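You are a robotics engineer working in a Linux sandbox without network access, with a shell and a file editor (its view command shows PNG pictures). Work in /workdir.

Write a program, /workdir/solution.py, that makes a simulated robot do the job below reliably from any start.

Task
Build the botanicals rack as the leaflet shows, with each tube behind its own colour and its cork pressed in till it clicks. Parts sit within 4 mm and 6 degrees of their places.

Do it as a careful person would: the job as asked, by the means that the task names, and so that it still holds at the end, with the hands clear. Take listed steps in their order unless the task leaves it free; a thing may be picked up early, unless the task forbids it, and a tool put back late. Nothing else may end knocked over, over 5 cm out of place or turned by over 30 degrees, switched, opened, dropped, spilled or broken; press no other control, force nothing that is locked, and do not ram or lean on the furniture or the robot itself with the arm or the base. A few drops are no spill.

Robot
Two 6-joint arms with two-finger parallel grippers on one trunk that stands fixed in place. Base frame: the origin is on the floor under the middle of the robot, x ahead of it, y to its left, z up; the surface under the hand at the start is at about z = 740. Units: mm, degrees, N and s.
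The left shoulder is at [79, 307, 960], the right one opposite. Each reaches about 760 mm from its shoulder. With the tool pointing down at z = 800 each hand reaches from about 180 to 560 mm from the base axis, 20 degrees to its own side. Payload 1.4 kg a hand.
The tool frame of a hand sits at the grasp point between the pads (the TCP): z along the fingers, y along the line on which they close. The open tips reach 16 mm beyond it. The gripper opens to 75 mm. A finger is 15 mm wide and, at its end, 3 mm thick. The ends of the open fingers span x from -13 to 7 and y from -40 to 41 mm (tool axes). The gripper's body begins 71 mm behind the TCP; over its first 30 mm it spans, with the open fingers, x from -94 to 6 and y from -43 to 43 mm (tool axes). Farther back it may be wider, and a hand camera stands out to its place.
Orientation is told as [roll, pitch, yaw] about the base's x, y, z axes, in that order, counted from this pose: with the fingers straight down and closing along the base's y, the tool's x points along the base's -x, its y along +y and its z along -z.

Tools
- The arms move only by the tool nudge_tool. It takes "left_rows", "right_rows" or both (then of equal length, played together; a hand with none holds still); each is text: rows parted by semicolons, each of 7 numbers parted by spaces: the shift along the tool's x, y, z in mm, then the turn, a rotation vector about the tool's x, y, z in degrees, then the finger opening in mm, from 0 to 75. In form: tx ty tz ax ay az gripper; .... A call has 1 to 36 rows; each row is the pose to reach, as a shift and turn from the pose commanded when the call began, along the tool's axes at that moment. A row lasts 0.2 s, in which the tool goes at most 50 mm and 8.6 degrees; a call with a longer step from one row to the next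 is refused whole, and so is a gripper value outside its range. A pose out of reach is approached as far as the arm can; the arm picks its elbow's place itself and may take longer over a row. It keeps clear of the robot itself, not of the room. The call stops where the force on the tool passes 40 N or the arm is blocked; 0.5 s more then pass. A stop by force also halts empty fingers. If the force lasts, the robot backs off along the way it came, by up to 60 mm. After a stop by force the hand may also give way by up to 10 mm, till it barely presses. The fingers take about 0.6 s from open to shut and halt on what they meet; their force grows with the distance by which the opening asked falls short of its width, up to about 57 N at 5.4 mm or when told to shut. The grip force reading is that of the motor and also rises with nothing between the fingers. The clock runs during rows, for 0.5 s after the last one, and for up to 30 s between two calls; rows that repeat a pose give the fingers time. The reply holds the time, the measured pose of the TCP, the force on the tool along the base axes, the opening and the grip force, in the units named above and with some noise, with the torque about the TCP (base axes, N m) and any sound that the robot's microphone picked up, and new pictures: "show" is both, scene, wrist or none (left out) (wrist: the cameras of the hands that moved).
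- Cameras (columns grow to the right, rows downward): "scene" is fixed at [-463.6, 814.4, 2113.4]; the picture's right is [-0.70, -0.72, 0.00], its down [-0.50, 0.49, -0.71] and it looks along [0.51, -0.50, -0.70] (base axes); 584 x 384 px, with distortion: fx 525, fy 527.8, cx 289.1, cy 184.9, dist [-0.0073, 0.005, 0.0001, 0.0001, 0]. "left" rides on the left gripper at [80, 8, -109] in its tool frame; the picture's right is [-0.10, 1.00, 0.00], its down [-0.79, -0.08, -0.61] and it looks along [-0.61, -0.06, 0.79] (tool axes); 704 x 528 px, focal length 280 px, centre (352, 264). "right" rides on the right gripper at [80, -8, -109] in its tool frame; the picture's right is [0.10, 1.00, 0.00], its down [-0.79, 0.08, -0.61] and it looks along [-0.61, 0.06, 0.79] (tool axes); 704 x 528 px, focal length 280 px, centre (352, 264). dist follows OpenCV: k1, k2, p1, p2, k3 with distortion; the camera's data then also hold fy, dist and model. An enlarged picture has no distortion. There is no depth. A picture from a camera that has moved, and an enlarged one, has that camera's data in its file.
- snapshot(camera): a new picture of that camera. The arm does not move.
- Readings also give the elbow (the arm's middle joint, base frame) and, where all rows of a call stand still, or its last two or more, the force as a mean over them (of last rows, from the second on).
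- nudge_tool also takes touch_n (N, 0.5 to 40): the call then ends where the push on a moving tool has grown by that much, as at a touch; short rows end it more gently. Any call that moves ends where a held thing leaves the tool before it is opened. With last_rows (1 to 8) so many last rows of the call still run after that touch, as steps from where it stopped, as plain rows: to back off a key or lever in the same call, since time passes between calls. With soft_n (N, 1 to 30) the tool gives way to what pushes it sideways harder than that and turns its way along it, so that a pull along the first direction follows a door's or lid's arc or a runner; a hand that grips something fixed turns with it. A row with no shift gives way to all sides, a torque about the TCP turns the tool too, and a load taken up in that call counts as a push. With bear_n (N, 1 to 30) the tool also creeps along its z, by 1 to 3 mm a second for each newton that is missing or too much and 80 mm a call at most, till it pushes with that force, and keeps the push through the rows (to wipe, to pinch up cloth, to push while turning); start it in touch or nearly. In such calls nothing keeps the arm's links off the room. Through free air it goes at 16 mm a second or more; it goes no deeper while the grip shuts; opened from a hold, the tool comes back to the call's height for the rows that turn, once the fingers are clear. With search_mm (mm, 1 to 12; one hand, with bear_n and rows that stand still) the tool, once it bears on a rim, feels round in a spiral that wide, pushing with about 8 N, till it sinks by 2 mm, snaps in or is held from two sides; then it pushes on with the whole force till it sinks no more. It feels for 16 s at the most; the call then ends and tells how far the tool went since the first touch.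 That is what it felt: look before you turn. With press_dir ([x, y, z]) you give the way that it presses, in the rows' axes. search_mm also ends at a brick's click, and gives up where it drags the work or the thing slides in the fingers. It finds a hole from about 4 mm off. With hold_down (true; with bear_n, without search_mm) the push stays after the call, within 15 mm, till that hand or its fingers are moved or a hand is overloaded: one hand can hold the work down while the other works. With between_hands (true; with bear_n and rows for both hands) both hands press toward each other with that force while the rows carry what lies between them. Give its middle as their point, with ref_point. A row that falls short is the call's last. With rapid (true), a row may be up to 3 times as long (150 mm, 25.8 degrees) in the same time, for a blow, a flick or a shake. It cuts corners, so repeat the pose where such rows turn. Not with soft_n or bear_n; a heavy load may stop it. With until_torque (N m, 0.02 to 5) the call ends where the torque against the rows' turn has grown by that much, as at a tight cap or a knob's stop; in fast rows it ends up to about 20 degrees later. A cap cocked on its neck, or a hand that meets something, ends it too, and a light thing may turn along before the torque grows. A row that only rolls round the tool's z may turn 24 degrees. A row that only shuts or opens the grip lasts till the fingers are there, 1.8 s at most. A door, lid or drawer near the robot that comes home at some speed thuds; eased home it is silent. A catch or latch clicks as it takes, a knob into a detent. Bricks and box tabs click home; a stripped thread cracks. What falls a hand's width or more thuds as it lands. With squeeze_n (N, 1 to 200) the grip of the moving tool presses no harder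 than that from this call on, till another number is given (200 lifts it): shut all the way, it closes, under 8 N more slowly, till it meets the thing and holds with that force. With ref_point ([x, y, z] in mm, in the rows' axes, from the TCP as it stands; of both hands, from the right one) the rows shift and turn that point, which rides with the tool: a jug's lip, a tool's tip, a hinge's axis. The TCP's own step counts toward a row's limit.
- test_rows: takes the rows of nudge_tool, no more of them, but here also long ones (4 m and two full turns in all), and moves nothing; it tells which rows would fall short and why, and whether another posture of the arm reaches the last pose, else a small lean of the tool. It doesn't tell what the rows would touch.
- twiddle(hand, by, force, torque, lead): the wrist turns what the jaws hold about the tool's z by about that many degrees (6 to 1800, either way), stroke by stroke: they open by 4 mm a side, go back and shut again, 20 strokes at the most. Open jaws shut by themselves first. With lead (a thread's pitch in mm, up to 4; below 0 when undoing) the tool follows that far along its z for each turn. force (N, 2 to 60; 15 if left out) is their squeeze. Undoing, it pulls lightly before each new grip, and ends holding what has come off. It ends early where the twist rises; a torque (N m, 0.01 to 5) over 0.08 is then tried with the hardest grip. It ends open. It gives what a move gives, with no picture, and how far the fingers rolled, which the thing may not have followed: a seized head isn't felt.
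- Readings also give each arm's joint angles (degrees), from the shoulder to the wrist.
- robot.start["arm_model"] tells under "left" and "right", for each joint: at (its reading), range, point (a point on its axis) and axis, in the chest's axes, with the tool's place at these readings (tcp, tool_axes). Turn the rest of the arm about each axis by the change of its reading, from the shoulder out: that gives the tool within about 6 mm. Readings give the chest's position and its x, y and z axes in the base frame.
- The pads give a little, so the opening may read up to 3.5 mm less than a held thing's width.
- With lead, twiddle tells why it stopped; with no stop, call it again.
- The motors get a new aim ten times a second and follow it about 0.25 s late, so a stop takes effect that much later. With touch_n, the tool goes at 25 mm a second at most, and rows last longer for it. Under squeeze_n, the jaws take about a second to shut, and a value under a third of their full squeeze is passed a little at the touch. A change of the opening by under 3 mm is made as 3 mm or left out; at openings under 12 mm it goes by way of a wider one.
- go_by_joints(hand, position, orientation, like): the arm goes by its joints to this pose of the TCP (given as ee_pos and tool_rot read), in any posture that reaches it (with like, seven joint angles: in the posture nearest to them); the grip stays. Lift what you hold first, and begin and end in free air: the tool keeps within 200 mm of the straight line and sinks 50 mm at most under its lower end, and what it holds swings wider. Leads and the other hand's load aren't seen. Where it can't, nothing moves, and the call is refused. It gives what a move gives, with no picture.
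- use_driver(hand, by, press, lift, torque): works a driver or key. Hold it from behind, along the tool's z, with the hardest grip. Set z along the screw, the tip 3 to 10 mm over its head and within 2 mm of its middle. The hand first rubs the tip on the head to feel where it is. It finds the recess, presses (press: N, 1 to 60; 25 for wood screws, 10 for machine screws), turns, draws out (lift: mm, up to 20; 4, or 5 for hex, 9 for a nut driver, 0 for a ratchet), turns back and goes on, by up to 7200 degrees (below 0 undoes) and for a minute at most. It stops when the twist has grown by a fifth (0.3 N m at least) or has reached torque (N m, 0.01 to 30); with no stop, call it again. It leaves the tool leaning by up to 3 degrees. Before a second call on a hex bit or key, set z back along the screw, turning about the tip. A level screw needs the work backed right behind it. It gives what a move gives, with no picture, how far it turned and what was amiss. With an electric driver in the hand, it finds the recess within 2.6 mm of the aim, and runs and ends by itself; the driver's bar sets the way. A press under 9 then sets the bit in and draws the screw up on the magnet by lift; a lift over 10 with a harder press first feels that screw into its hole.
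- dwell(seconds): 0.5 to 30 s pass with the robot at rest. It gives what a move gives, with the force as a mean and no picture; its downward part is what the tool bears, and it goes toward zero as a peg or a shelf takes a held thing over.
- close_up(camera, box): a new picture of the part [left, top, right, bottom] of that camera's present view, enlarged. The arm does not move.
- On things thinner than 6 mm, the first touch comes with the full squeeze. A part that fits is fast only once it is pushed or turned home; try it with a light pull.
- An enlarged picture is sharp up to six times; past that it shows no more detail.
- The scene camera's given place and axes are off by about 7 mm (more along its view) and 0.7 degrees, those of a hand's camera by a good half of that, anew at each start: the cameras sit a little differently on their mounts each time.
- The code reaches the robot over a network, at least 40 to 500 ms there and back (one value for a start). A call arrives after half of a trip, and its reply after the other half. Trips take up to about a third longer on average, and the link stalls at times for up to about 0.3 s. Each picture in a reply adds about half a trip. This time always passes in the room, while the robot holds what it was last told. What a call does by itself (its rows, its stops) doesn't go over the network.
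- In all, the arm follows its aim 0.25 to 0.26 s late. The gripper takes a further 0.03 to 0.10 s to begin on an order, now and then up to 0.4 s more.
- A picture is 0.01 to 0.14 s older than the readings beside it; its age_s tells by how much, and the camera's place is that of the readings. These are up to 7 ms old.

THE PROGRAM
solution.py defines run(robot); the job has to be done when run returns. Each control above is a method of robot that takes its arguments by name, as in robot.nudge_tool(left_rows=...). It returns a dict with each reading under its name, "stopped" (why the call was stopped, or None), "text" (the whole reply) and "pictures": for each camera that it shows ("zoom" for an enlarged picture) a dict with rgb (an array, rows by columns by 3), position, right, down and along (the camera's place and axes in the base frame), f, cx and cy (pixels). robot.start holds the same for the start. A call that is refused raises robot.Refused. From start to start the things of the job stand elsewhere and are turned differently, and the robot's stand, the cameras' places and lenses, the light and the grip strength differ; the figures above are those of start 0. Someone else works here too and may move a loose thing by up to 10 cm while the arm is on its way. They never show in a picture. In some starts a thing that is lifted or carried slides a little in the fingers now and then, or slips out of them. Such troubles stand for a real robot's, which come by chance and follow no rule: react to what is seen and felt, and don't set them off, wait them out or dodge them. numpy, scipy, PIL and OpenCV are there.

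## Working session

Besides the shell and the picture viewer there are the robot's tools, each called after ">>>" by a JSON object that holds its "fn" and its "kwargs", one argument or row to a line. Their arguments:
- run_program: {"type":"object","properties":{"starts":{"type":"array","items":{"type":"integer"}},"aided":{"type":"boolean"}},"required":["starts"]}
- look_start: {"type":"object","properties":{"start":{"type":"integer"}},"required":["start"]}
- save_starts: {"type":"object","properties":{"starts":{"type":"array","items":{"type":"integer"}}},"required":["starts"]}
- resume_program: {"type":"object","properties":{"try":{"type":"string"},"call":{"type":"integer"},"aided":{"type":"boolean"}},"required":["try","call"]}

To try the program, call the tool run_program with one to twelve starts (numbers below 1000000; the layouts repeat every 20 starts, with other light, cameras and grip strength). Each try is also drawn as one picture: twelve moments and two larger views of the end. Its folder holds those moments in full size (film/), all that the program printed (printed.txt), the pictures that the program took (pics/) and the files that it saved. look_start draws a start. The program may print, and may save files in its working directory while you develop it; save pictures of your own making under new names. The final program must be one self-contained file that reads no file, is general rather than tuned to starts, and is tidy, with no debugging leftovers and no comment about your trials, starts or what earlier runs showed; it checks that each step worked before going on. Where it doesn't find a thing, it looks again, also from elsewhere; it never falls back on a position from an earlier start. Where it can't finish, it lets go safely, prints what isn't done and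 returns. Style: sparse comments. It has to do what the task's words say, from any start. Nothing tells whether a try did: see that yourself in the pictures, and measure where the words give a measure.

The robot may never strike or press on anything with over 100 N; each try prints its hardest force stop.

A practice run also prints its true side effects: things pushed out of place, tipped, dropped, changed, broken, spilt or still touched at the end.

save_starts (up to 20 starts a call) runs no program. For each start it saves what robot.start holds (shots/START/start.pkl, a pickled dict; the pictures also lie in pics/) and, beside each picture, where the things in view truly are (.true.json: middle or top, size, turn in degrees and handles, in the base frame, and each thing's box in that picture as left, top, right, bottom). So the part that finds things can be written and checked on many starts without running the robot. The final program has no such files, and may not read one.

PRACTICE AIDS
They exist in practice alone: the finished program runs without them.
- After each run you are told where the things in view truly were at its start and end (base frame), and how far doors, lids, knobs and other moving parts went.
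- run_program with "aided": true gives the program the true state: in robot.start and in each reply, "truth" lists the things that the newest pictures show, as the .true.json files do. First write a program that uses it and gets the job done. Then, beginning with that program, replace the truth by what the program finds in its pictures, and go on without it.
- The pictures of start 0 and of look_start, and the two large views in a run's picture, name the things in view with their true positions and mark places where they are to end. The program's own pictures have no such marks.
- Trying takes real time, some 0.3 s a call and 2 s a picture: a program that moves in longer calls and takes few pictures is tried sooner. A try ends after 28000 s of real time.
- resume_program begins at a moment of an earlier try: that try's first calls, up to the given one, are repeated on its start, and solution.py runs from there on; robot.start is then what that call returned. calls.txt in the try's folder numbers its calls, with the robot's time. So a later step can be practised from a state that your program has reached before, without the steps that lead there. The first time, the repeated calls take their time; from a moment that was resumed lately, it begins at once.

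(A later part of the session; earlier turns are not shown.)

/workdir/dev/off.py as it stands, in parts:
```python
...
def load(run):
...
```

```bash
cd /workdir; sed -n '204,346p' dev/p2_see.py; python3 - <<'E'
import pickle
s=pickle.load(open('/workdir/shots/0/start.pkl','rb')); print(s['arm_model']['left']['range'])
E
```

```text
def find_edges(view, uv, along, out, kinds, reach):
    """Offset along out (pixels) and clearness of the best edge near each sample."""
    step = max(0.5, reach / 16)
    s = np.arange(-int(reach / step) - 4, int(reach / step) + 5) * step
    spots = uv[:, None] + s[None, :, None] * out[:, None]
    offsets = np.array([-2, -1, 0, 1, 2]) * max(0.8, view.f / 500)
    grey, warm = (sum(sample(image, spots + k * along[:, None]) for k in offsets) / 5
                  for image in (view.grey, view.warm))

    def slope(p):
        return (p[:, 4:] + 2 * p[:, 3:-1] - 2 * p[:, 1:-3] - p[:, :-4]) / 4

    dg, dw, level = slope(grey), slope(warm), (grey[:, 4:] + grey[:, :-4]) / 2 + 25
    s, kinds = s[2:-2], kinds[:, None]
    sharp = np.select([kinds == DARK, kinds == LIGHT, kinds == WARM],
                      [dg / level, -dg / level, abs(dg) / level * 0.6 - dw * 0.8],
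                      np.hypot(dg / level, dw * 0.6))
    peak = (sharp[:, 1:-1] >= sharp[:, :-2]) & (sharp[:, 1:-1] >= sharp[:, 2:])
    score = np.sqrt(np.clip(sharp[:, 1:-1], 0, None)) * np.exp(-0.5 * (s[1:-1] / reach) ** 2) * peak
    i, rows = score.argmax(1) + 1, np.arange(len(uv))
    tied = np.where((kinds == DARK) | (kinds == LIGHT), sharp * level / level[rows, i][:, None], sharp)
    a, b, c = tied[rows, i - 1], tied[rows, i], tied[rows, i + 1]
    offset = s[i] + step * np.clip((a - c) / np.minimum(2 * (a - 2 * b + c), -1e-6), -1.5, 1.5)
    return offset, np.clip((b - 0.015) / 0.05, 0, 1) * (score.max(1) > 0)


def in_sight(view, T, edges, solids):
    """The samples of a thing at pose T that show, with their pixels and directions."""
    to_cam = inv(view.cam) @ T
    X = apply(to_cam, edges[:, :3])
    uv = view.pixels(X)
    along = unit(view.pixels(apply(to_cam, edges[:, :3] + 0.2 * edges[:, 3:6])) - uv)
    out = along[:, ::-1] * [1, -1]
    outward = view.pixels(apply(to_cam, edges[:, :3] + 0.2 * edges[:, 6:9])) - uv
    out *= np.where((out * outward).sum(1) < 0, -1, 1)[:, None]
    keep = (X[:, 2] > 15) & ((uv > 5) & (uv < view.size - 6)).all(1)
    if view.free is not None:
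        for side in (-2, 2):
            keep &= sample(view.free, uv + side * out) > 0.5
    keep &= ~hides(solids, view.cam[:3, 3], apply(T, edges[:, :3]))
    return edges[keep], uv[keep], along[keep], out[keep]


def edge_matches(view, T, edges, solids, reach):
    """Pairs the samples of a thing at pose T with edges in the picture."""
    edges, uv, along, out = in_sight(view, T, edges, solids)
    if not len(edges):
        return edges[:, :3], uv, out, np.zeros(0)
    offset, clear = find_edges(view, uv, along, out, edges[:, 9], reach)
    return edges[:, :3], uv + offset[:, None] * out, out, clear


def snap(views, T, edges_of, steps, solids, grain, doubt=0.0):
    """Tries a grid of steps, grain millimetres apart, and keeps the one whose outline stands out most."""
    score = -doubt - 1e-3 * norm(steps - np.eye(4), axis=(1, 2))
    for view in views:
        edges, uv, _, out = in_sight(view, T, edges_of(apply(inv(T), view.cam[:3, 3])), solids)
        if len(edges) < 8:
            continue
        edges, out = edges[::1 + len(edges) // 120], out[::1 + len(edges) // 120]
        to_cam = inv(view.cam) @ T @ steps
        X = edges[:, :3] @ to_cam[:, :3, :3].transpose(0, 2, 1) + to_cam[:, None, :3, 3]
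        uv, across = view.pixels(X), out * np.maximum(0.6 * grain * view.f / np.maximum(X[..., 2:], 30), 1.5)
        change = sample(view.tones, uv + across) - sample(view.tones, uv - across)
        light, warm, kinds = change[..., 0], change[..., 1] + change[..., 2], edges[:, 9]
        sharp = np.select([kinds == DARK, kinds == LIGHT, kinds == WARM],
                          [light, -light, 0.3 * abs(light) - warm], 0.4 * norm(change, axis=-1))
        seen = sample(view.free, uv + across) * sample(view.free, uv - across)
        score += (np.tanh(sharp / 0.3) * seen).sum(1)
    return T @ steps[score.argmax()]


def step_grid(*ranges):
    """All steps from six lists: turns about x, y, z (degrees), shifts along them."""
    return np.array([step_frame(np.r_[np.array(x[:3]) * DEG, x[3:]]) for x in itertools.product(*ranges)])


class Fit:
    """A fitted pose: info is what the pictures alone tell, good the share of edges met."""

    def __init__(self, T, info, good, count):
        self.T, self.info, self.good, self.count = T, info, good, count


def fit_pose(views, T, edges_of, prior, reaches=(6, 3, 2), solids=(), anchor=None):
    """Moves a thing's pose until its edges lie on those in the views."""
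    anchor = T if anchor is None else anchor
    for reach in reaches:
        matches = []
        for view in views:
            zoom = view.f / 280
            edges = edges_of(apply(inv(T), view.cam[:3, 3]))
            matches.append((view, zoom ** 0.5) + edge_matches(
                view, T, edges, solids, reach * zoom ** (1 if reach > 2 else 0.6)))
        for scale in (reach / 2, reach / 3, reach / 5, reach / 5):
            info, pull, met, count = np.zeros((6, 6)), np.zeros(6), 0.0, 0
            for view, coarse, P, target, out, clear in matches:
                to_cam = inv(view.cam) @ T
                X = apply(to_cam, P)
                miss = ((view.pixels(X) - target) * out).sum(1) / coarse
                G = np.c_[out, -(out * X[:, :2]).sum(1) / X[:, 2]] * view.f / X[:, 2:] / coarse
                G = G @ to_cam[:3, :3]
                jac = np.c_[np.cross(P, G), G]
                weight = clear / (1 + (miss / scale) ** 2) ** 1.5 / (2.5 * scale) ** 2
                info += jac.T @ (jac * weight[:, None])
                pull += jac.T @ (weight * miss)
                met += ((abs(miss) < 0.9) & (clear > 0.2)).sum()
                count += len(P)
            T = T @ step_frame(-np.linalg.solve(info + prior, pull + prior @ frame_step(inv(anchor) @ T)))
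    return Fit(T, info, met / max(count, 1), count)


def search(views, probes, low, high, step, yaws, count=3, apart=25):
    """Best (score, pose) places for a thing, told by probes (colour, point, weight)."""
    pad = int(max(norm(p[:2]) for _, p, _ in probes) / step) + 2
    shape = np.int32((np.array(high) - low) / step) + 1
    levels = {}
    for name, z in {(name, p[2]) for name, p, _ in probes}:
        total, votes = 0, 0
        for view in views:
            uv, seen = view.level(TABLE + z, np.array(low) - pad * step, tuple(shape + 2 * pad), step)
            total, votes = total + sample(view.colour(name), uv) * seen, votes + seen
        levels[name, z] = total / np.maximum(votes, 1)
    scores = np.zeros((len(yaws), *shape), np.float32)
    for score, yaw in zip(scores, yaws):
        cells = np.int32(np.round(apply(frame(rot_z(yaw)), [p for _, p, _ in probes]) / step)) + pad
        for (name, p, weight), (i, j, _) in zip(probes, cells):
            score += weight * levels[name, p[2]][i:i + shape[0], j:j + shape[1]]
    best, turn = cv2.GaussianBlur(scores.max(0), (0, 0), 0.7), scores.argmax(0)
    found = []
    for _ in range(count):
        i, j = np.unravel_index(best.argmax(), best.shape)
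        found.append((best[i, j] / sum(abs(w) for _, _, w in probes),
                      standing(low[0] + i * step, low[1] + j * step, yaws[turn[i, j]])))
        cv2.circle(best, (int(j), int(i)), int(apart / step), -1e3, -1)
    return found


def probes_at(name, weight, xs, ys, zs):
    return [(name, tuple(p), weight) for p in box_corners(xs, ys, zs)]


# ------------------------------------------------------ the camera's mount
[[-148.0, 173.0], [-88.0, 118.0], [0.0, 0.0], [2.0, 175.0], [-88.0, 88.0], [2.0, 178.0], [-118.0, 118.0]]
```

```bash
cd /workdir; sed -n '/    def pick/,/arm.opening = opening/p' dev/p7_job.py; cat runs/031_*/log.txt | grep '^  rack' | awk '$3>100{print $2}' | sort -n | awk '{a[NR]=$1} END{print NR,a[1],a[3],a[10],a[30],a[100]}'
```

```text
    def pick(self, arm, thing, tilt):
        grip, kind = GRIPS[thing.kind], thing.kind
        hold, opening = grip.hold(tilt), grip.width + grip.slack
        stance = best_stance(arm, kind, thing.pose(), hold, opening, solids_of(self.things, thing), 60)[1]

        def grasp(lift=0.0):
            T = min(turned(kind, thing.pose()), key=lambda T: abs(wrap(yaw_of(T) - yaw_of(stance))))
            return standing(T[0, 3], T[1, 3], yaw_of(T if kind.period else stance), T[2, 3] + lift) @ hold

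        self.use(arm)
        arm.opening = opening
1019 0.51 0.53 0.60 0.64 0.70
```

```bash
cd /workdir; ls; ls dev; wc -l dev/p*.py; cat dev/build.sh
```

```text
__pycache__
dev
pics
runs
shots
solution.py
start0
build.sh
dbg.py
e.sh
e1.py
e2.py
e3.py
e4.py
explib.py
fing.pkl
fing2.pkl
fingfit.py
kdata.pkl
kin.py
l.sh
lib.py
mont.py
off.py
old_p7.py
p1_geom.py
p2_see.py
p3_things.py
p4_robot.py
p5_scene.py
p6_plan.py
p7_job.py
sum.sh
v.py
w.py
x10.py
x11.py
x12.py
x13.py
x14.py
x20.py
x5.py
x6.py
x7.py
x8.py
x9.py
  180 dev/p1_geom.py
  382 dev/p2_see.py
  147 dev/p3_things.py
  257 dev/p4_robot.py
  161 dev/p5_scene.py
  165 dev/p6_plan.py
  650 dev/p7_job.py
 1942 total
#!/bin/bash
cd /workdir; cat dev/p[1-9]_*.py $(for f in "$@"; do echo dev/$f.py; done) > solution.py; python3 -m py_compile solution.py && wc -l solution.py
```

```bash
cd /workdir; cat dev/p7_job.py
```

```text
# ------------------------------------------------------------- the job

SURVEYS = (((265, 330, 1000, 0, 4), (410, 330, 1000, 5, 8), (420, 170, 985, -25, 12),
            (400, -10, 960, -15, 25), (350, 60, 975, -55, 5), (270, 90, 990, 0, 3)),
           ((325, 480, 985, 25, 5), (440, 400, 980, -30, 12), (450, 260, 975, 30, 15),
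            (380, 90, 965, 20, 15), (330, 0, 965, -40, 10), (265, 220, 975, -30, 0)))
STOCK = ((LEAFLET, 1), (RAIL, 1), (BLOCK, 1), (SIDE, 2), (CORK, 5))
IN_HAND = spread([0.6, 1.2, 0.6], [1.5, 0.7, 3])
NEARLY = spread([0.5, 0.5, 2], [2.5, 2.5, 2])
ON_SIDES = spread([0.3, 0.3, 0.3], [0.8, 0.8, 0.5])
IN_HOLE = spread([1, 1, 1], [1, 1, 0.7])
ON_RIM = spread([2.5, 2.5, 2], [1.5, 1.5, 1])
CORNER_FIRST = shift(y=3) @ frame(exp_rot([6 * DEG, 0, 0]))
ALONG_SLOT = [(0, -10), (0, 4), (1.5, 2), (-1.5, 2), (3, 2), (-3, 2)]
ZIGZAG = np.array([(0, 0), (0, -7), (0, 6), (1.5, 5), (1.5, -7), (-1.5, -7), (-1.5, 5), (-3, 4), (-3, -5), (3, -5), (3, 4)])
BESIDE = step_grid([0], [0], [0], np.arange(-4.5, 5, 1.5), np.arange(-4.5, 5, 1.5), [0])


def slips(roll, pitch, across, down):
    """Ways in which a part may have moved between the pads, and how unlikely each is."""
    ranges = roll, pitch, [0], across, [0], down
    sizes = np.array(list(itertools.product(*ranges))) / [1, 1.5, 1, 1.5, 1, 4]
    return step_grid(*ranges), np.log1p(sizes ** 2) @ [1, 2.5, 0, 2.5, 0, 1]


SLIDES = [slips([0], [0], np.arange(-6, 6.1, 1), np.arange(*span)) for span in ((-5, 4), (4, 11), (11, 19))]
SWINGS = slips(np.arange(-1.2, 1.3, 0.3), np.arange(-12, 12.1, 0.3), [0], [0])
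TIPPINGS = slips([0], np.arange(-12, 12.1, 1.5), np.arange(-6, 6.1, 1.5), np.arange(-4.5, 19, 1.5))


def fit_held(views, kind, hold):
    """A held part's pose in the tool's axes; hold is the tool's pose in the part's when it was taken."""
    views = [copy.copy(view) for view in views]
    for view in views:
        view.cam = view.mount
    pinch = tool_pose((0, 0, GRIPS[kind].tip + 4), GRIPS[kind].heading)
    prior = adjoint(inv(pinch)).T @ IN_HAND @ adjoint(inv(pinch))
    ways = [[(kind.edges, TIPPINGS, 1.5)]]
    if kind in (TUBE, RAIL):
        ways = [[(band_edges if kind is TUBE else rail_edges, slides, 1), (kind.edges, SWINGS, 0.7)]
                for slides in SLIDES]
    fits = []
    for stages in ways:
        T = inv(hold)
        for edges, (steps, doubt), grain in stages:
            T = snap(views, T, edges, pinch @ steps @ inv(pinch), (), grain, doubt * len(views))
        fits.append(fit_pose(views, T, kind.edges, prior, (3, 2, 2, 2)))
    return max(fits, key=lambda fit: fit.good - 0.04 * fits.index(fit))


class Job:
    def __init__(self, robot):
        self.link = Link(robot)
        self.calibration = Calibration(robot.start)
        self.arms = [Arm(self.link, self.calibration, hand) for hand in HANDS]
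        self.things = [Thing(PLATFORM, frame(None, robot.start["chest position"]))]
        self.base = self.ground = None
        self.surveys = self.tries = 0
        self.failed, self.unpressed, self.silent = [], [], []

    def all(self, kind):
        return [thing for thing in self.things if thing.kind is kind]

    def named(self, name):
        return next(thing for thing in self.things if thing.name == name)

    def held(self, arm):
        return next((thing for thing in self.things if thing.holder is arm), None)

    def forget(self, thing):
        self.things.remove(thing)
        for other in [other for other in self.things if other.holder is thing]:
            self.forget(other)

    def open_places(self):
        return [place for place in PLACES if all(thing.place is not place for thing in self.things)]

    def next_places(self):
        """The open places of the leaflet's first unfinished step."""
        places = self.open_places()
        return [place for place in places if place.stage == places[0].stage]

    def goal_of(self, place):
        return self.named(place.holder).pose() @ place.seat

    # ---- getting about

    def check_grip(self, arm):
        thing = self.held(arm)
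        if thing and not -5 < arm.width() - GRIPS[thing.kind].width < 2:
            raise Trouble(f"the {thing.name} has slipped")

    def travel(self, arm, goal):
        held = self.held(arm)
        cloud = hand_cloud(round(max(arm.width(), arm.opening)), SIGN[arm.hand])
        if held:
            cloud = np.vstack([cloud, apply(held.local, cloud_of(held.kind))])
        way = route(arm, goal, cloud, solids_of(self.things, held))
        if way is None:
            raise Trouble("no clear way for the hand")
        say('travel', arm.hand, *[T[:3, 3].round() for T in way])  #D
        for corner in way:
            for _ in range(3):
                stopped = arm.move(corner, pace=35)["stopped"]
                if stopped:
                    raise Trouble(f"the {arm.hand} arm was stopped on its way: {stopped}")
                self.check_grip(arm)
                if norm(arm.pose()[:3, 3] - corner[:3, 3]) < 6:
                    break
            if norm(arm.pose()[:3, 3] - corner[:3, 3]) > 14:
                raise Trouble(f"the {arm.hand} arm falls short")

    def park(self, arm):
        T = tool_pose((280, SIGN[arm.hand] * 430, 1010), SIGN[arm.hand] * 25, 12)
        if self.held(arm):
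            T = tool_pose((340, SIGN[arm.hand] * 430, 1000), SIGN[arm.hand] * 25, max(arm.tilt(), 5))
        if norm(arm.pose()[:3, 3] - T[:3, 3]) > 40:
            self.travel(arm, T)

    def use(self, arm):
        for other in self.arms:
            if other is not arm:
                self.park(other)

    # ---- looking

    def sweep(self, arm):
        self.use(arm)
        self.park(arm)
        sign, views = SIGN[arm.hand], []
        arm.opening = 75.0
        for x, y, z, yaw, tilt in SURVEYS[self.surveys % 2]:
            arm.move(tool_pose((x, sign * y, z), sign * yaw, tilt), pace=45)
            views.append(arm.look())
        return views

    def calibrate(self):
        """Learns the cameras' mounts and the arms' errors from the base; gives the views, or none if it fails."""
        self.calibration.reset()
        views, first = [], True
        for arm in self.arms:
            taken, agreed = self.sweep(arm), []
            arm.mount = fit_mount(taken, arm.nominal)
            for view in taken[::-1]:
                fit = search_base(arm.place_view(view))
                if fit.good > 0.6 and fit.count > 100:
                    if first:
                        self.calibration.set_base(fit.T)
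                    first = False
                    agreed.append(self.calibration.learn(view, fit, True))
                    say('  learn', arm.hand, agreed[-1], fit.good, fit.count)  #D
            if sum(agreed) < 2 or not all(agreed[:2]):
                return []
            views += [(arm, view) for view in taken]
        self.base = Thing(BASE, standing(*self.calibration.x[42:]))
        self.things.append(self.base)
        return [arm.place_view(view) for arm, view in views]

    def survey(self):
        """Looks over the table with the free hands and brings the picture of it up to date."""
        if self.base is None:
            views = self.calibrate()
        else:
            views = [view for arm in self.arms if not self.held(arm) for view in self.sweep(arm)]
        self.surveys += 1
        if not views:
            raise Trouble("the base was not seen well enough")
        self.locate_base(views)
        self.locate(views)
        feet = np.vstack([apply(thing.pose(), thing.kind.corners)[:, :2] for thing in self.things[1:]
                          if thing.holder is None]).astype(np.float32)
        self.ground = cv2.convexHull(feet if self.ground is None else np.vstack([feet, self.ground[:, 0]]))

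    def locate_base(self, views):
        fit, worth = refind(views, self.things, self.base)
        if worth < 0.45:
            fit = max((search_base(view) for view in views), key=lambda fit: (fit.good > 0.45) * fit.good * fit.count)
            if fit.good < 0.45:
                raise Trouble("the base was not found")
        T, solids = upright(fit.T, TABLE), solids_of(self.things, self.base)
        fit = fit_pose(best_views(views, BASE, T, solids, 4), T, base_edges, spread(0.5, 6), (7, 5, 3, 3), solids)
        say('  base', fit.good, fit.count, dstep(inv(self.base.pose()) @ fit.T))  #D
        self.base.put(upright(fit.T, TABLE))

    def locate(self, views):
        """Checks the loose parts against the views and searches for those that are missing."""
        for thing in [thing for thing in self.things if thing.holder is None]:
            if thing.kind not in (PLATFORM, BASE, LEAFLET):
                fit, worth = refind(views, self.things, thing)
                if worth > thing.kind.least + 0.1:
                    thing.put(upright(fit.T, TABLE))
                else:
                    self.forget(thing)
        for kind, count in STOCK:
            if len(self.all(kind)) < count:
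                self.things += find(views, kind, count - len(self.all(kind)), self.things)
        for block in self.all(BLOCK):
            self.things += find_tubes(views, block, self.things)
        for place in self.next_places():
            if sum(thing.name == place.name for thing in self.things) < sum(p.name == place.name for p in PLACES):
                self.find_seated(views, place)

    def find_seated(self, views, place):
        """A part that is missing may have dropped into its place."""
        seat = self.goal_of(place)
        fit, worth = rate(views, place.kind, seat, solids_of(self.things))
        say('  there?', place.name, place.holder, worth, dstep(inv(seat) @ fit.T))  #D
        if worth > 0.6 and norm((fit.T - seat)[:3, 3]) < 6:
            self.things.append(Thing(place.kind, seat, place.name, self.named(place.holder)))
            self.things[-1].place = place
            if place.kind is CORK:
                self.unpressed.append(self.things[-1])

    def see_rack(self, views, prior=spread(0.7, 5)):
        """Fits the base, with the rail once that is on it."""
        parts = [self.base] + [rail for rail in self.all(RAIL) if rail.place]
        edges, solids, T = joined(parts).edges, solids_of(self.things, *parts), self.base.pose()
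        fit = fit_pose(views, T, edges, prior, (8, 5, 3, 2, 2), solids)
        if fit.good < 0.72 and fit.count > 100:
            again = fit_pose(views, refind(views[:1], self.things, self.base)[0].T, edges, prior, (5, 3, 2, 2), solids)
            if again.good > fit.good + 0.1 and again.count > 100:
                fit = again
        say('  rack', fit.good, fit.count, dstep(inv(T) @ fit.T))  #D
        if fit.count > 100 and (fit.good < 0.35 or norm((fit.T - T)[:3, 3]) > 20):
            keep('rack', views[0], 'base', fit.T)  #D
            raise Trouble("the rack is not where it was")
        if fit.good > 0.5 and fit.count > 40:
            self.base.put(fit.T)

    def see_mounted(self, views, thing, prior):
        fit = fit_pose(views, thing.pose(), thing.kind.edges, prior, (6, 4, 3, 2, 2),
                       solids_of(self.things, thing), self.goal_of(thing.place))
        say('  mounted', thing.name, fit.good, fit.count, dstep(inv(self.goal_of(thing.place)) @ fit.T))  #D
        thing.put(fit.T, thing.holder)

    def check_seated(self, views, thing):
        """Raises Trouble if a part that was let go is gone, leans or rests on a rim."""
        seat, solids, edges = self.goal_of(thing.place), solids_of(self.things, thing), thing.kind.edges
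        starts = [seat] + [snap(views, seat @ shift(z=z), edges, BESIDE, solids, 1.5) for z in [0] + thing.place.entries]
        fits = [fit_pose(views, T, edges, ON_RIM, (4, 3, 2, 2), solids) for T in starts]
        fit = max(fits, key=lambda fit: fit.good + 0.2 * (fit in fits[:2]))
        say('SEATED', thing.name, *[f.good for f in fits], fit.count, dstep(inv(seat) @ fit.T))  #D
        keep('seated', views[-1], thing.kind.name, fit.T, self.base.pose())  #D
        if fit.good < 0.33 and fit.count > 30:
            self.forget(thing)
            raise Trouble(f"the {thing.name} is not in its place")
        if fit not in fits[:2] or lean_of(inv(seat) @ fit.T) > 5:
            thing.place = None
            thing.put(fit.T, thing.holder)
            raise Trouble(f"the {thing.name} is not down in its place")

    def see_standing(self, arm, thing):
        """Finds a part again from above; a tube also has to show its own colour."""
        view = arm.look()
        part = thing.holder if thing.holder in self.all(BLOCK) else thing
        fit, worth = refind([view], self.things, part)
        keep('stand', view, part.kind.name, fit.T)  #D
        say('  stand', part.name, fit.good, fit.count, dstep(inv(part.pose()) @ fit.T))  #D
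        if worth < part.kind.least or norm((fit.T - part.pose())[:3, 3]) > 20:
            if thing.holder and part is thing:
                self.forget(thing)
            raise Trouble(f"the {part.name} is not where it was")
        part.put(fit.T, part.holder)
        if thing.name in LABELS:
            scores = colour_scores([view], thing.pose(), solids_of(self.things, thing))
            say('  colour', scores)  #D
            if scores[LABELS.index(thing.name)] < scores.max() - 0.3:
                self.forget(part)
                raise Trouble(f"that is not the {thing.name} one")

    def see_closely(self, arm, thing):
        """Refines a standing part's pose from between the fingers, if it shows well enough."""
        views = [arm.look(), arm.look_closely(apply(thing.pose(), thing.kind.corners))]
        fit = fit_pose(views, thing.pose(), thing.kind.edges, NEARLY, (4, 3, 2, 2), solids_of(self.things, thing),
                       upright(thing.pose()))
        keep('close', views[1], thing.kind.name, fit.T)  #D
        say('  close', thing.name, fit.good, fit.count, dstep(inv(thing.pose()) @ fit.T))  #D
        if fit.good > 0.45:
            thing.put(fit.T, thing.holder)

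    def see_held(self, arm, thing, view):
        """Finds a part in the hand; earlier views count as long as it has not slid since."""
        fit = fit_held([view], thing.kind, arm.hold)
        if norm((inv(fit.T) - inv(thing.local))[:3, 3]) > 3:
            arm.views = []
        arm.views = arm.views[-2:] + [view]
        if len(arm.views) > 1:
            fit = fit_held(arm.views, thing.kind, arm.hold)
        say('  held', fit.good, fit.count, len(arm.views), dstep(arm.hold @ fit.T))  #D
        keep('held', view, thing.kind.name, arm.pose() @ fit.T, self.base.pose(), arm.hold)  #D
        thing.local = fit.T

    # ---- handling

    def pick(self, arm, thing, tilt):
        grip, kind = GRIPS[thing.kind], thing.kind
        hold, opening = grip.hold(tilt), grip.width + grip.slack
        stance = best_stance(arm, kind, thing.pose(), hold, opening, solids_of(self.things, thing), 60)[1]

        def grasp(lift=0.0):
            T = min(turned(kind, thing.pose()), key=lambda T: abs(wrap(yaw_of(T) - yaw_of(stance))))
< truncated lines 304-354 >
...g.pose(), thing.kind.corners)))
        arm.settle(shift(z=10) @ stance @ inv(thing.local), 2, 0.6)
        self.touch_down(arm, stance[:3, 3], 25)
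        self.let_go(arm, thing, None, upright(thing.pose(), TABLE), GRIPS[thing.kind].slack)
        self.see_standing(arm, thing)

    def stance_for(self, arm, thing, T, rise, slack=RELEASE):
        return best_stance(arm, thing.kind, T, inv(thing.local), GRIPS[thing.kind].width + slack,
                           solids_of(self.things, thing), rise)

    def set_aside(self, arm, thing):
        """Stands a held part on the nearest good spot of the table."""
        spots = sorted(free_spots(thing.kind, self.ground, solids_of(self.things, thing)),
                       key=lambda T: norm(T[:2, 3] - thing.pose()[:2, 3]))
        for least, spot in itertools.product((15, 5), spots):
            worth, stance = self.stance_for(arm, thing, spot, 60, GRIPS[thing.kind].slack)
            if worth > least:
                return self.put_down(arm, thing, stance)
        raise Trouble(f"no room to put the {thing.name} down")

    def line_up(self, arm, thing, holder, seat, depth):
        """Brings a held part to just over its opening; gives the pose that it is to reach."""
        rails = [rail for rail in self.all(RAIL) if rail.place and holder is self.base]

        def goal():
            T = holder.pose() @ seat
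            for rail in rails:
                x, y, z = apply(inv(T) @ rail.pose(), [seat[0, 3], 0, 12])
                T = T @ frame(exp_rot([-y / z, x / z, 0]))
            return T

        def over(height):
            return goal() @ shift(z=depth + height) @ inv(thing.local)

        if thing.kind is RAIL:
            across = goal()[:3, 1] * np.sign(goal()[0, 1])
            self.travel(arm, shift(*(-60 * across)) @ over(25))
            self.see_rack([arm.look()])
        self.travel(arm, over(36))
        for height, then in ((36, 20), (20, 9), (9, None)):
            views = [arm.look()]
            if thing.kind is RAIL:
                self.see_rack(views, spread(0.2, 1))
            else:
                self.see_rack(views)
                mouth = apply(goal(), box_corners((-20, 20), (-25, 25), [depth]))
                views.append(arm.look_closely(np.vstack([mouth, apply(thing.pose(), thing.kind.corners)])))
                self.see_rack(views)
            for rail in rails:
                self.see_mounted(views, rail, ON_SIDES)
            if holder is not self.base:
                self.see_mounted(views, holder, IN_HOLE)
            self.see_held(arm, thing, views[-1])
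            say('  at', height, dstep(inv(goal()) @ thing.pose()))  #D
            if then:
                arm.settle(over(then), 2, 0.6, 2)
                self.check_grip(arm)
        return goal()

    def feel(self, arm, thing, goal, foot, aims, pivot):
        """Slides the foot of a part that rests on a rim to each aim in turn; True once it sinks.

        The part swings about a point that lies by pivot above the foot."""
        def at():
            return apply(inv(goal) @ thing.pose(), foot) - foot

        def slide(to, force):
            R = exp_rot(cross(to - start, UP) / pivot) @ turn
            T = goal @ frame(R, to + foot - R @ foot) @ inv(thing.local)
            return not arm.push(goal[:3, :3] @ force, apply(thing.pose(), foot), T)["stopped"]

        start, turn = at(), (inv(goal) @ thing.pose())[:3, :3]
        down = np.clip(210 / norm(arm.levers(apply(thing.pose(), foot))[3:, 2]), 1.3, 2.7)
        for aim in aims:
            force = np.zeros(2)
            for attempt in range(int(norm(aim - at()[:2]) / 1.5) + 4):
                if attempt and norm(aim - at()[:2]) < 0.6:
                    break
                to = at() + np.r_[capped(aim - at()[:2], 1.5), 0]
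                if not slide(to, np.r_[force, -down]):
                    return False
                say('   feel', np.array(aim, float), np.r_[force, down], at())  #D
                if at()[2] < start[2] - 1.9:
                    return slide(np.r_[to[:2] + capped((at() - to)[:2], 1.5), at()[2] - 1], np.zeros(3))
                force = capped(force + 0.3 * (to - at())[:2], 5 if thing.kind is SIDE else 3)
        return False

    def lower(self, arm, thing, goal, entries, aims):
        """Lets a held part down till it bears in its seat; entries are the heights of the rims on its way."""
        feet = np.array([[-SLOT_X, 0, 0], [SLOT_X, 0, 0]] if thing.kind is RAIL else [[0, 0, 0]])
        aim, at = np.zeros(2), apply(inv(goal), thing.pose()[:3, 3])
        for _ in range(60):
            off, lead = inv(goal) @ thing.pose(), goal[:3, :3].T @ arm.lead()
            say('   creep', at, lead, dstep(off)[:3])  #D
            most = 3.5 if at[2] < entries[0] - 2 else 6
            sideways = np.clip(0.7 * (aim - at[:2]), np.minimum(-most - lead[:2], 0), np.maximum(most - lead[:2], 0))
            stride = 3.0 if any(-7 < at[2] - level < 11 for level in entries + [0]) else 8.0
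            turn = exp_rot(-0.4 * log_rot(off[:3, :3]) * (entries[-1] + 12 < at[2] < entries[0] - 3))
            step = goal @ frame(turn, at + np.r_[sideways, -stride]) @ shift(*-at) @ inv(goal)
            free = arm.descend(step, thing.pose()[:3, 3])
            at, heights = apply(inv(goal), thing.pose()[:3, 3]), apply(inv(goal) @ thing.pose(), feet)[:, 2]
            if at[2] < -12:
                break
            if free:
                continue
            if heights.max() < entries[-1] / 2:
                return
            keep('blocked', arm.look_closely(apply(thing.pose(), thing.kind.corners)), thing.kind.name, thing.pose(), self.base.pose(), arm.hold)  #D
            depth = entries[0] - heights.max()
            if depth < -8 or not self.feel(arm, thing, goal, feet[heights.argmax()], aims,
                                           depth - 6 if depth > 40 else np.inf):
                break
            at = apply(inv(goal), thing.pose()[:3, 3])
            aim = at[:2]
            say('CAUGHT', thing.name, at)  #D
        arm.push(np.zeros(3), thing.pose()[:3, 3])
        arm.nudge((entries[0] - at[2] + 15) * UP)
        raise Trouble(f"the {thing.name} does not go in")

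    def press(self, arm, T, point):
        """Pushes down on the point, harder and harder, till a click is heard; the hand keeps over its pose T."""
        height, force = arm.pose()[2, 3], np.zeros(2)
        for down in range(6, 35, 2):
            drift = (arm.pose() - T)[:3, 3]
            if self.link.clicked or height - arm.pose()[2, 3] > 9 or norm(drift[:2]) > 8:
                break
            force = capped(force - 0.15 * drift[:2], 2.5)
            if arm.push(np.r_[force, -down], point, shift(z=drift[2]) @ T)["stopped"]:
                break
            say('   press', down, force, (arm.pose() - T)[:2, 3], height - arm.pose()[2, 3], self.link.clicked)  #D

    def press_home(self, cork):
        """Presses a cork that has not clicked with the shut fingertips."""
        grip, solids = GRIPS[CORK], solids_of(self.things, cork)
        _, arm, tilt = best_carry(self.arms, CORK, cork.pose(), cork.pose(), 60, solids)
        if arm is None:
            raise Trouble("the cork is out of reach")
        stance = best_stance(arm, CORK, cork.pose(), grip.hold(tilt), grip.width + RELEASE, solids, 60)[1]
        tool = inv(cork.pose()) @ stance @ shift(z=CORK.height - grip.tip) @ grip.hold(tilt)
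        self.use(arm)
        arm.opening = grip.width + RELEASE
        self.travel(arm, shift(z=35) @ cork.pose() @ tool)
        views = [arm.look(), arm.look_closely(apply(cork.holder.pose(), TUBE.corners))]
        self.see_rack(views)
        self.see_mounted(views, cork.holder, IN_HOLE)
        top = apply(cork.pose(), [0, 0, CORK.height])
        arm.grip(0)
        arm.settle(shift(z=10) @ cork.pose() @ tool)
        self.link.clicked = False
        self.touch_down(arm, top, 18)
        self.press(arm, cork.pose() @ tool, top)
        for _ in range(2):
            arm.push(np.zeros(3), top)
        arm.nudge(30 * UP)
        self.unpressed.remove(cork)
        if not self.link.clicked:
            self.silent.append(cork.holder.name)

    def insert(self, arm, thing, place):
        holder = self.named(place.holder)
        stance = self.stance_for(arm, thing, self.goal_of(place), place.entries[0] + 40)[1]
        self.tries += 1
        if stance is None or self.tries > 2:
            return self.set_aside(arm, thing)
        self.use(arm)
        seat, entries = inv(holder.pose()) @ stance, place.entries
        if thing.kind is SIDE:
            goal = self.line_up(arm, thing, holder, seat @ shift(z=3) @ CORNER_FIRST, entries[0])
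            self.lower(arm, thing, goal, [entries[0], entries[0] - 4], ALONG_SLOT)
            goal = holder.pose() @ seat
            arm.push(-UP, thing.pose()[:3, 3], frame(goal[:3, :3], thing.pose()[:3, 3]) @ inv(thing.local))
        else:
            goal = self.line_up(arm, thing, holder, seat, entries[0])
        self.link.clicked = False
        if thing.kind is CORK:
            self.lower(arm, thing, goal @ shift(z=2), [entries[0] - 2], -ZIGZAG)
            self.press(arm, goal @ inv(thing.local), thing.pose()[:3, 3])
        else:
            self.lower(arm, thing, goal, entries, ZIGZAG)
            arm.push(-4 * UP, goal[:3, 3], shift(z=(thing.pose() - goal)[2, 3]) @ goal @ inv(thing.local))
        self.let_go(arm, thing, holder, self.goal_of(place), RELEASE)
        thing.place = place
        if thing.kind is CORK and self.link.clicked:
            return
        if thing.kind is CORK:
            self.unpressed.append(thing)
        views = [arm.look(), arm.look_closely(apply(thing.pose(), thing.kind.corners))]
        self.see_rack(views)
        self.check_seated(views, thing)

    # ---- the order of work

    def relay(self, things, goal, rise):
        """The best (worth, part, arm, tilt, spot) for passing a part on by way of the table."""
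        best = (-np.inf,)
        for thing in things:
            kind, solids = thing.kind, solids_of(self.things, thing)
            spots = sorted(free_spots(kind, self.ground, solids),
                           key=lambda T: max(norm(T[:3, 3] - arm.chain.points[0]) for arm in self.arms))
            for spot in spots[:150 if kind.period else 8]:
                onward = best_carry(self.arms, kind, spot, goal, rise, solids)[0]
                if onward > best[0]:
                    worth, arm, tilt = best_carry(self.arms, kind, thing.pose(), spot, 60, solids)
                    if min(worth, onward) > best[0]:
                        best = (min(worth, onward), thing, arm, tilt, spot)
        return best

    def advance(self):
        """Takes one step toward filling one of the next places."""
        places = self.next_places()
        for arm in self.arms:
            thing = self.held(arm)
            if thing:
                fitting = [place for place in places if place.name == thing.name]
                if not fitting:
                    return self.set_aside(arm, thing)
                return self.insert(arm, thing, max(fitting, key=lambda place: self.stance_for(
                    arm, thing, self.goal_of(place), place.entries[0] + 40)[0]))
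        if self.unpressed:
            return self.press_home(self.unpressed[0])
        loose = [thing for thing in self.things if not thing.place and any(thing.name == p.name for p in places)]
        if not loose:
            raise Trouble(f"no {places[0].name} was found")
        source, fallback = np.mean([thing.pose() for thing in loose], 0), None
        for place in sorted(places, key=lambda place: -norm((self.goal_of(place) - source)[:3, 3])):
            goal, rise = self.goal_of(place), place.entries[0] + 40
            things = [thing for thing in loose if thing.name == place.name]
            failed = [way for was, *way in self.failed if was is place]
            ways = [(*best_carry(self.arms, thing.kind, thing.pose(), goal, rise, solids_of(self.things, thing), failed),
                     thing) for thing in things]
            if not ways:
                continue
            worth, arm, tilt, thing = max(ways, key=lambda way: way[0])
            fallback = fallback or (place, things, worth, arm, tilt, thing)
            if worth > 12:
                break
        else:
            place, things, worth, arm, tilt, thing = fallback
            by_table = self.relay(things, self.goal_of(place), place.entries[0] + 40)
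            if by_table[0] > worth + 4:
                _, thing, arm, tilt, spot = by_table
                say('RELAY', thing.name, arm.hand, tilt, by_table[0], worth, spot[:2, 3], yaw_of(spot))  #D
                self.pick(arm, thing, tilt)
                return self.put_down(arm, thing, self.stance_for(arm, thing, spot, 55)[1])
            if arm is None:
                raise Trouble(f"the {place.name} is out of reach")
        say('PLAN', thing.name, arm.hand, tilt, worth)  #D
        self.failed.append((place, arm, tilt))
        self.pick(arm, thing, tilt)
        self.insert(arm, thing, place)

    def recover(self):
        for arm in self.arms:
            thing = self.held(arm)
            if thing and arm.width() < GRIPS[thing.kind].width - 5:
                self.forget(thing)
        self.survey()

    def build(self):
        """Works through the leaflet; after a trouble it looks over the table again."""
        troubles, unsure, fewest = 0, True, len(PLACES)
        while (self.open_places() or self.unpressed) and troubles < 7:
            ck(self, unsure)  #D
            try:
                if unsure:
                    self.recover()
                    unsure = False
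                else:
                    self.advance()
                if len(self.open_places()) < fewest:
                    troubles, fewest = 0, len(self.open_places())
            except Trouble as trouble:
                print("Trouble:", trouble)
                say('TROUBLE', trouble)  #D
                troubles, unsure = troubles + 1, True
            self.unpressed = [cork for cork in self.unpressed if cork.place and cork in self.things]

    def finish(self):
        """Puts down what the hands hold, takes them clear and tells what is left undone."""
        for arm, attempt in itertools.product(self.arms, range(3)):
            try:
                if self.held(arm):
                    self.set_aside(arm, self.held(arm))
                self.park(arm)
            except Trouble as trouble:
                print("Trouble:", trouble)
                arm.nudge(25 * UP)
        if self.open_places():
            print("Not in place:", ", ".join(place.name for place in self.open_places()))
        for name in self.silent + [cork.holder.name for cork in self.unpressed]:
            print(f"The cork of the {name} tube did not click.")


def run(robot):
    job = Job(robot)
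    job.build()
    job.finish()
```

```bash
cd /workdir; sed -n 296,358p dev/p7_job.py
```

```text
    def pick(self, arm, thing, tilt):
        grip, kind = GRIPS[thing.kind], thing.kind
        hold, opening = grip.hold(tilt), grip.width + grip.slack
        stance = best_stance(arm, kind, thing.pose(), hold, opening, solids_of(self.things, thing), 60)[1]

        def grasp(lift=0.0):
            T = min(turned(kind, thing.pose()), key=lambda T: abs(wrap(yaw_of(T) - yaw_of(stance))))
            return standing(T[0, 3], T[1, 3], yaw_of(T if kind.period else stance), T[2, 3] + lift) @ hold

        self.use(arm)
        arm.opening = opening
        if kind is RAIL and arm.room(grasp(100)) > 2:
            self.travel(arm, grasp(100))
            self.see_standing(arm, thing)
        self.travel(arm, grasp(kind.height - grip.tip + 30))
        self.see_standing(arm, thing)
        arm.settle(grasp(kind.height - grip.tip + 12), 2, 1, 3)
        if arm.move(grasp(6), pace=15, touch_n=15)["stopped"]:
            raise Trouble(f"the hand met something over the {thing.name}")
        self.see_closely(arm, thing)
        if arm.settle(grasp()) > 3.5:
            raise Trouble(f"the hand does not get to the {thing.name}")
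        arm.grip(0)
        miss = apply(inv(grasp()), arm.pose()[:3, 3])
        say('grasp miss', miss, arm.width())  #D
        if not -5 < arm.width() - grip.width < 2:
            arm.grip(opening)
            arm.nudge((kind.height - grip.tip + 30) * UP)
            self.forget(thing)
            raise Trouble(f"the fingers missed the {thing.name}")
        arm.hold, arm.views = hold @ shift(miss[0], 0, miss[2]), []
        thing.put(arm.pose() @ inv(arm.hold), arm)
        self.tries = 0
        arm.shoulder(grip.weight, thing.pose()[:3, 3])
        arm.nudge(40 * UP)
        self.check_grip(arm)

    def let_go(self, arm, thing, holder, T, slack):
        """Relaxes the arm, opens the hand and lifts it clear of the part, which stays at T."""
        grip = GRIPS[thing.kind]
        arm.push(-0.5 * UP, thing.pose()[:3, 3])
        arm.shoulder(-grip.weight, thing.pose()[:3, 3])
        arm.grip(grip.width + slack)
        say('OPEN', thing.name, dstep(inv(upright(thing.pose())) @ thing.pose())[:2], thing.pose()[:3, 3] - T[:3, 3])  #D
        thing.put(T, holder)
        arm.nudge((thing.kind.height - grip.tip + 35) * UP, 10)

    def touch_down(self, arm, point, most):
        """Lowers the hand till it bears on something under the point."""
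        for _ in range(int(most / 2.5) + 3):
            if not arm.descend(shift(z=-2.5), point):
                return
        raise Trouble("nothing is under the hand")

    def put_down(self, arm, thing, stance):
        self.use(arm)
        self.travel(arm, shift(z=35) @ stance @ inv(thing.local))
        self.see_held(arm, thing, arm.look_closely(apply(thing.pose(), thing.kind.corners)))
        arm.settle(shift(z=10) @ stance @ inv(thing.local), 2, 0.6)
        self.touch_down(arm, stance[:3, 3], 25)
        self.let_go(arm, thing, None, upright(thing.pose(), TABLE), GRIPS[thing.kind].slack)
        self.see_standing(arm, thing)
```

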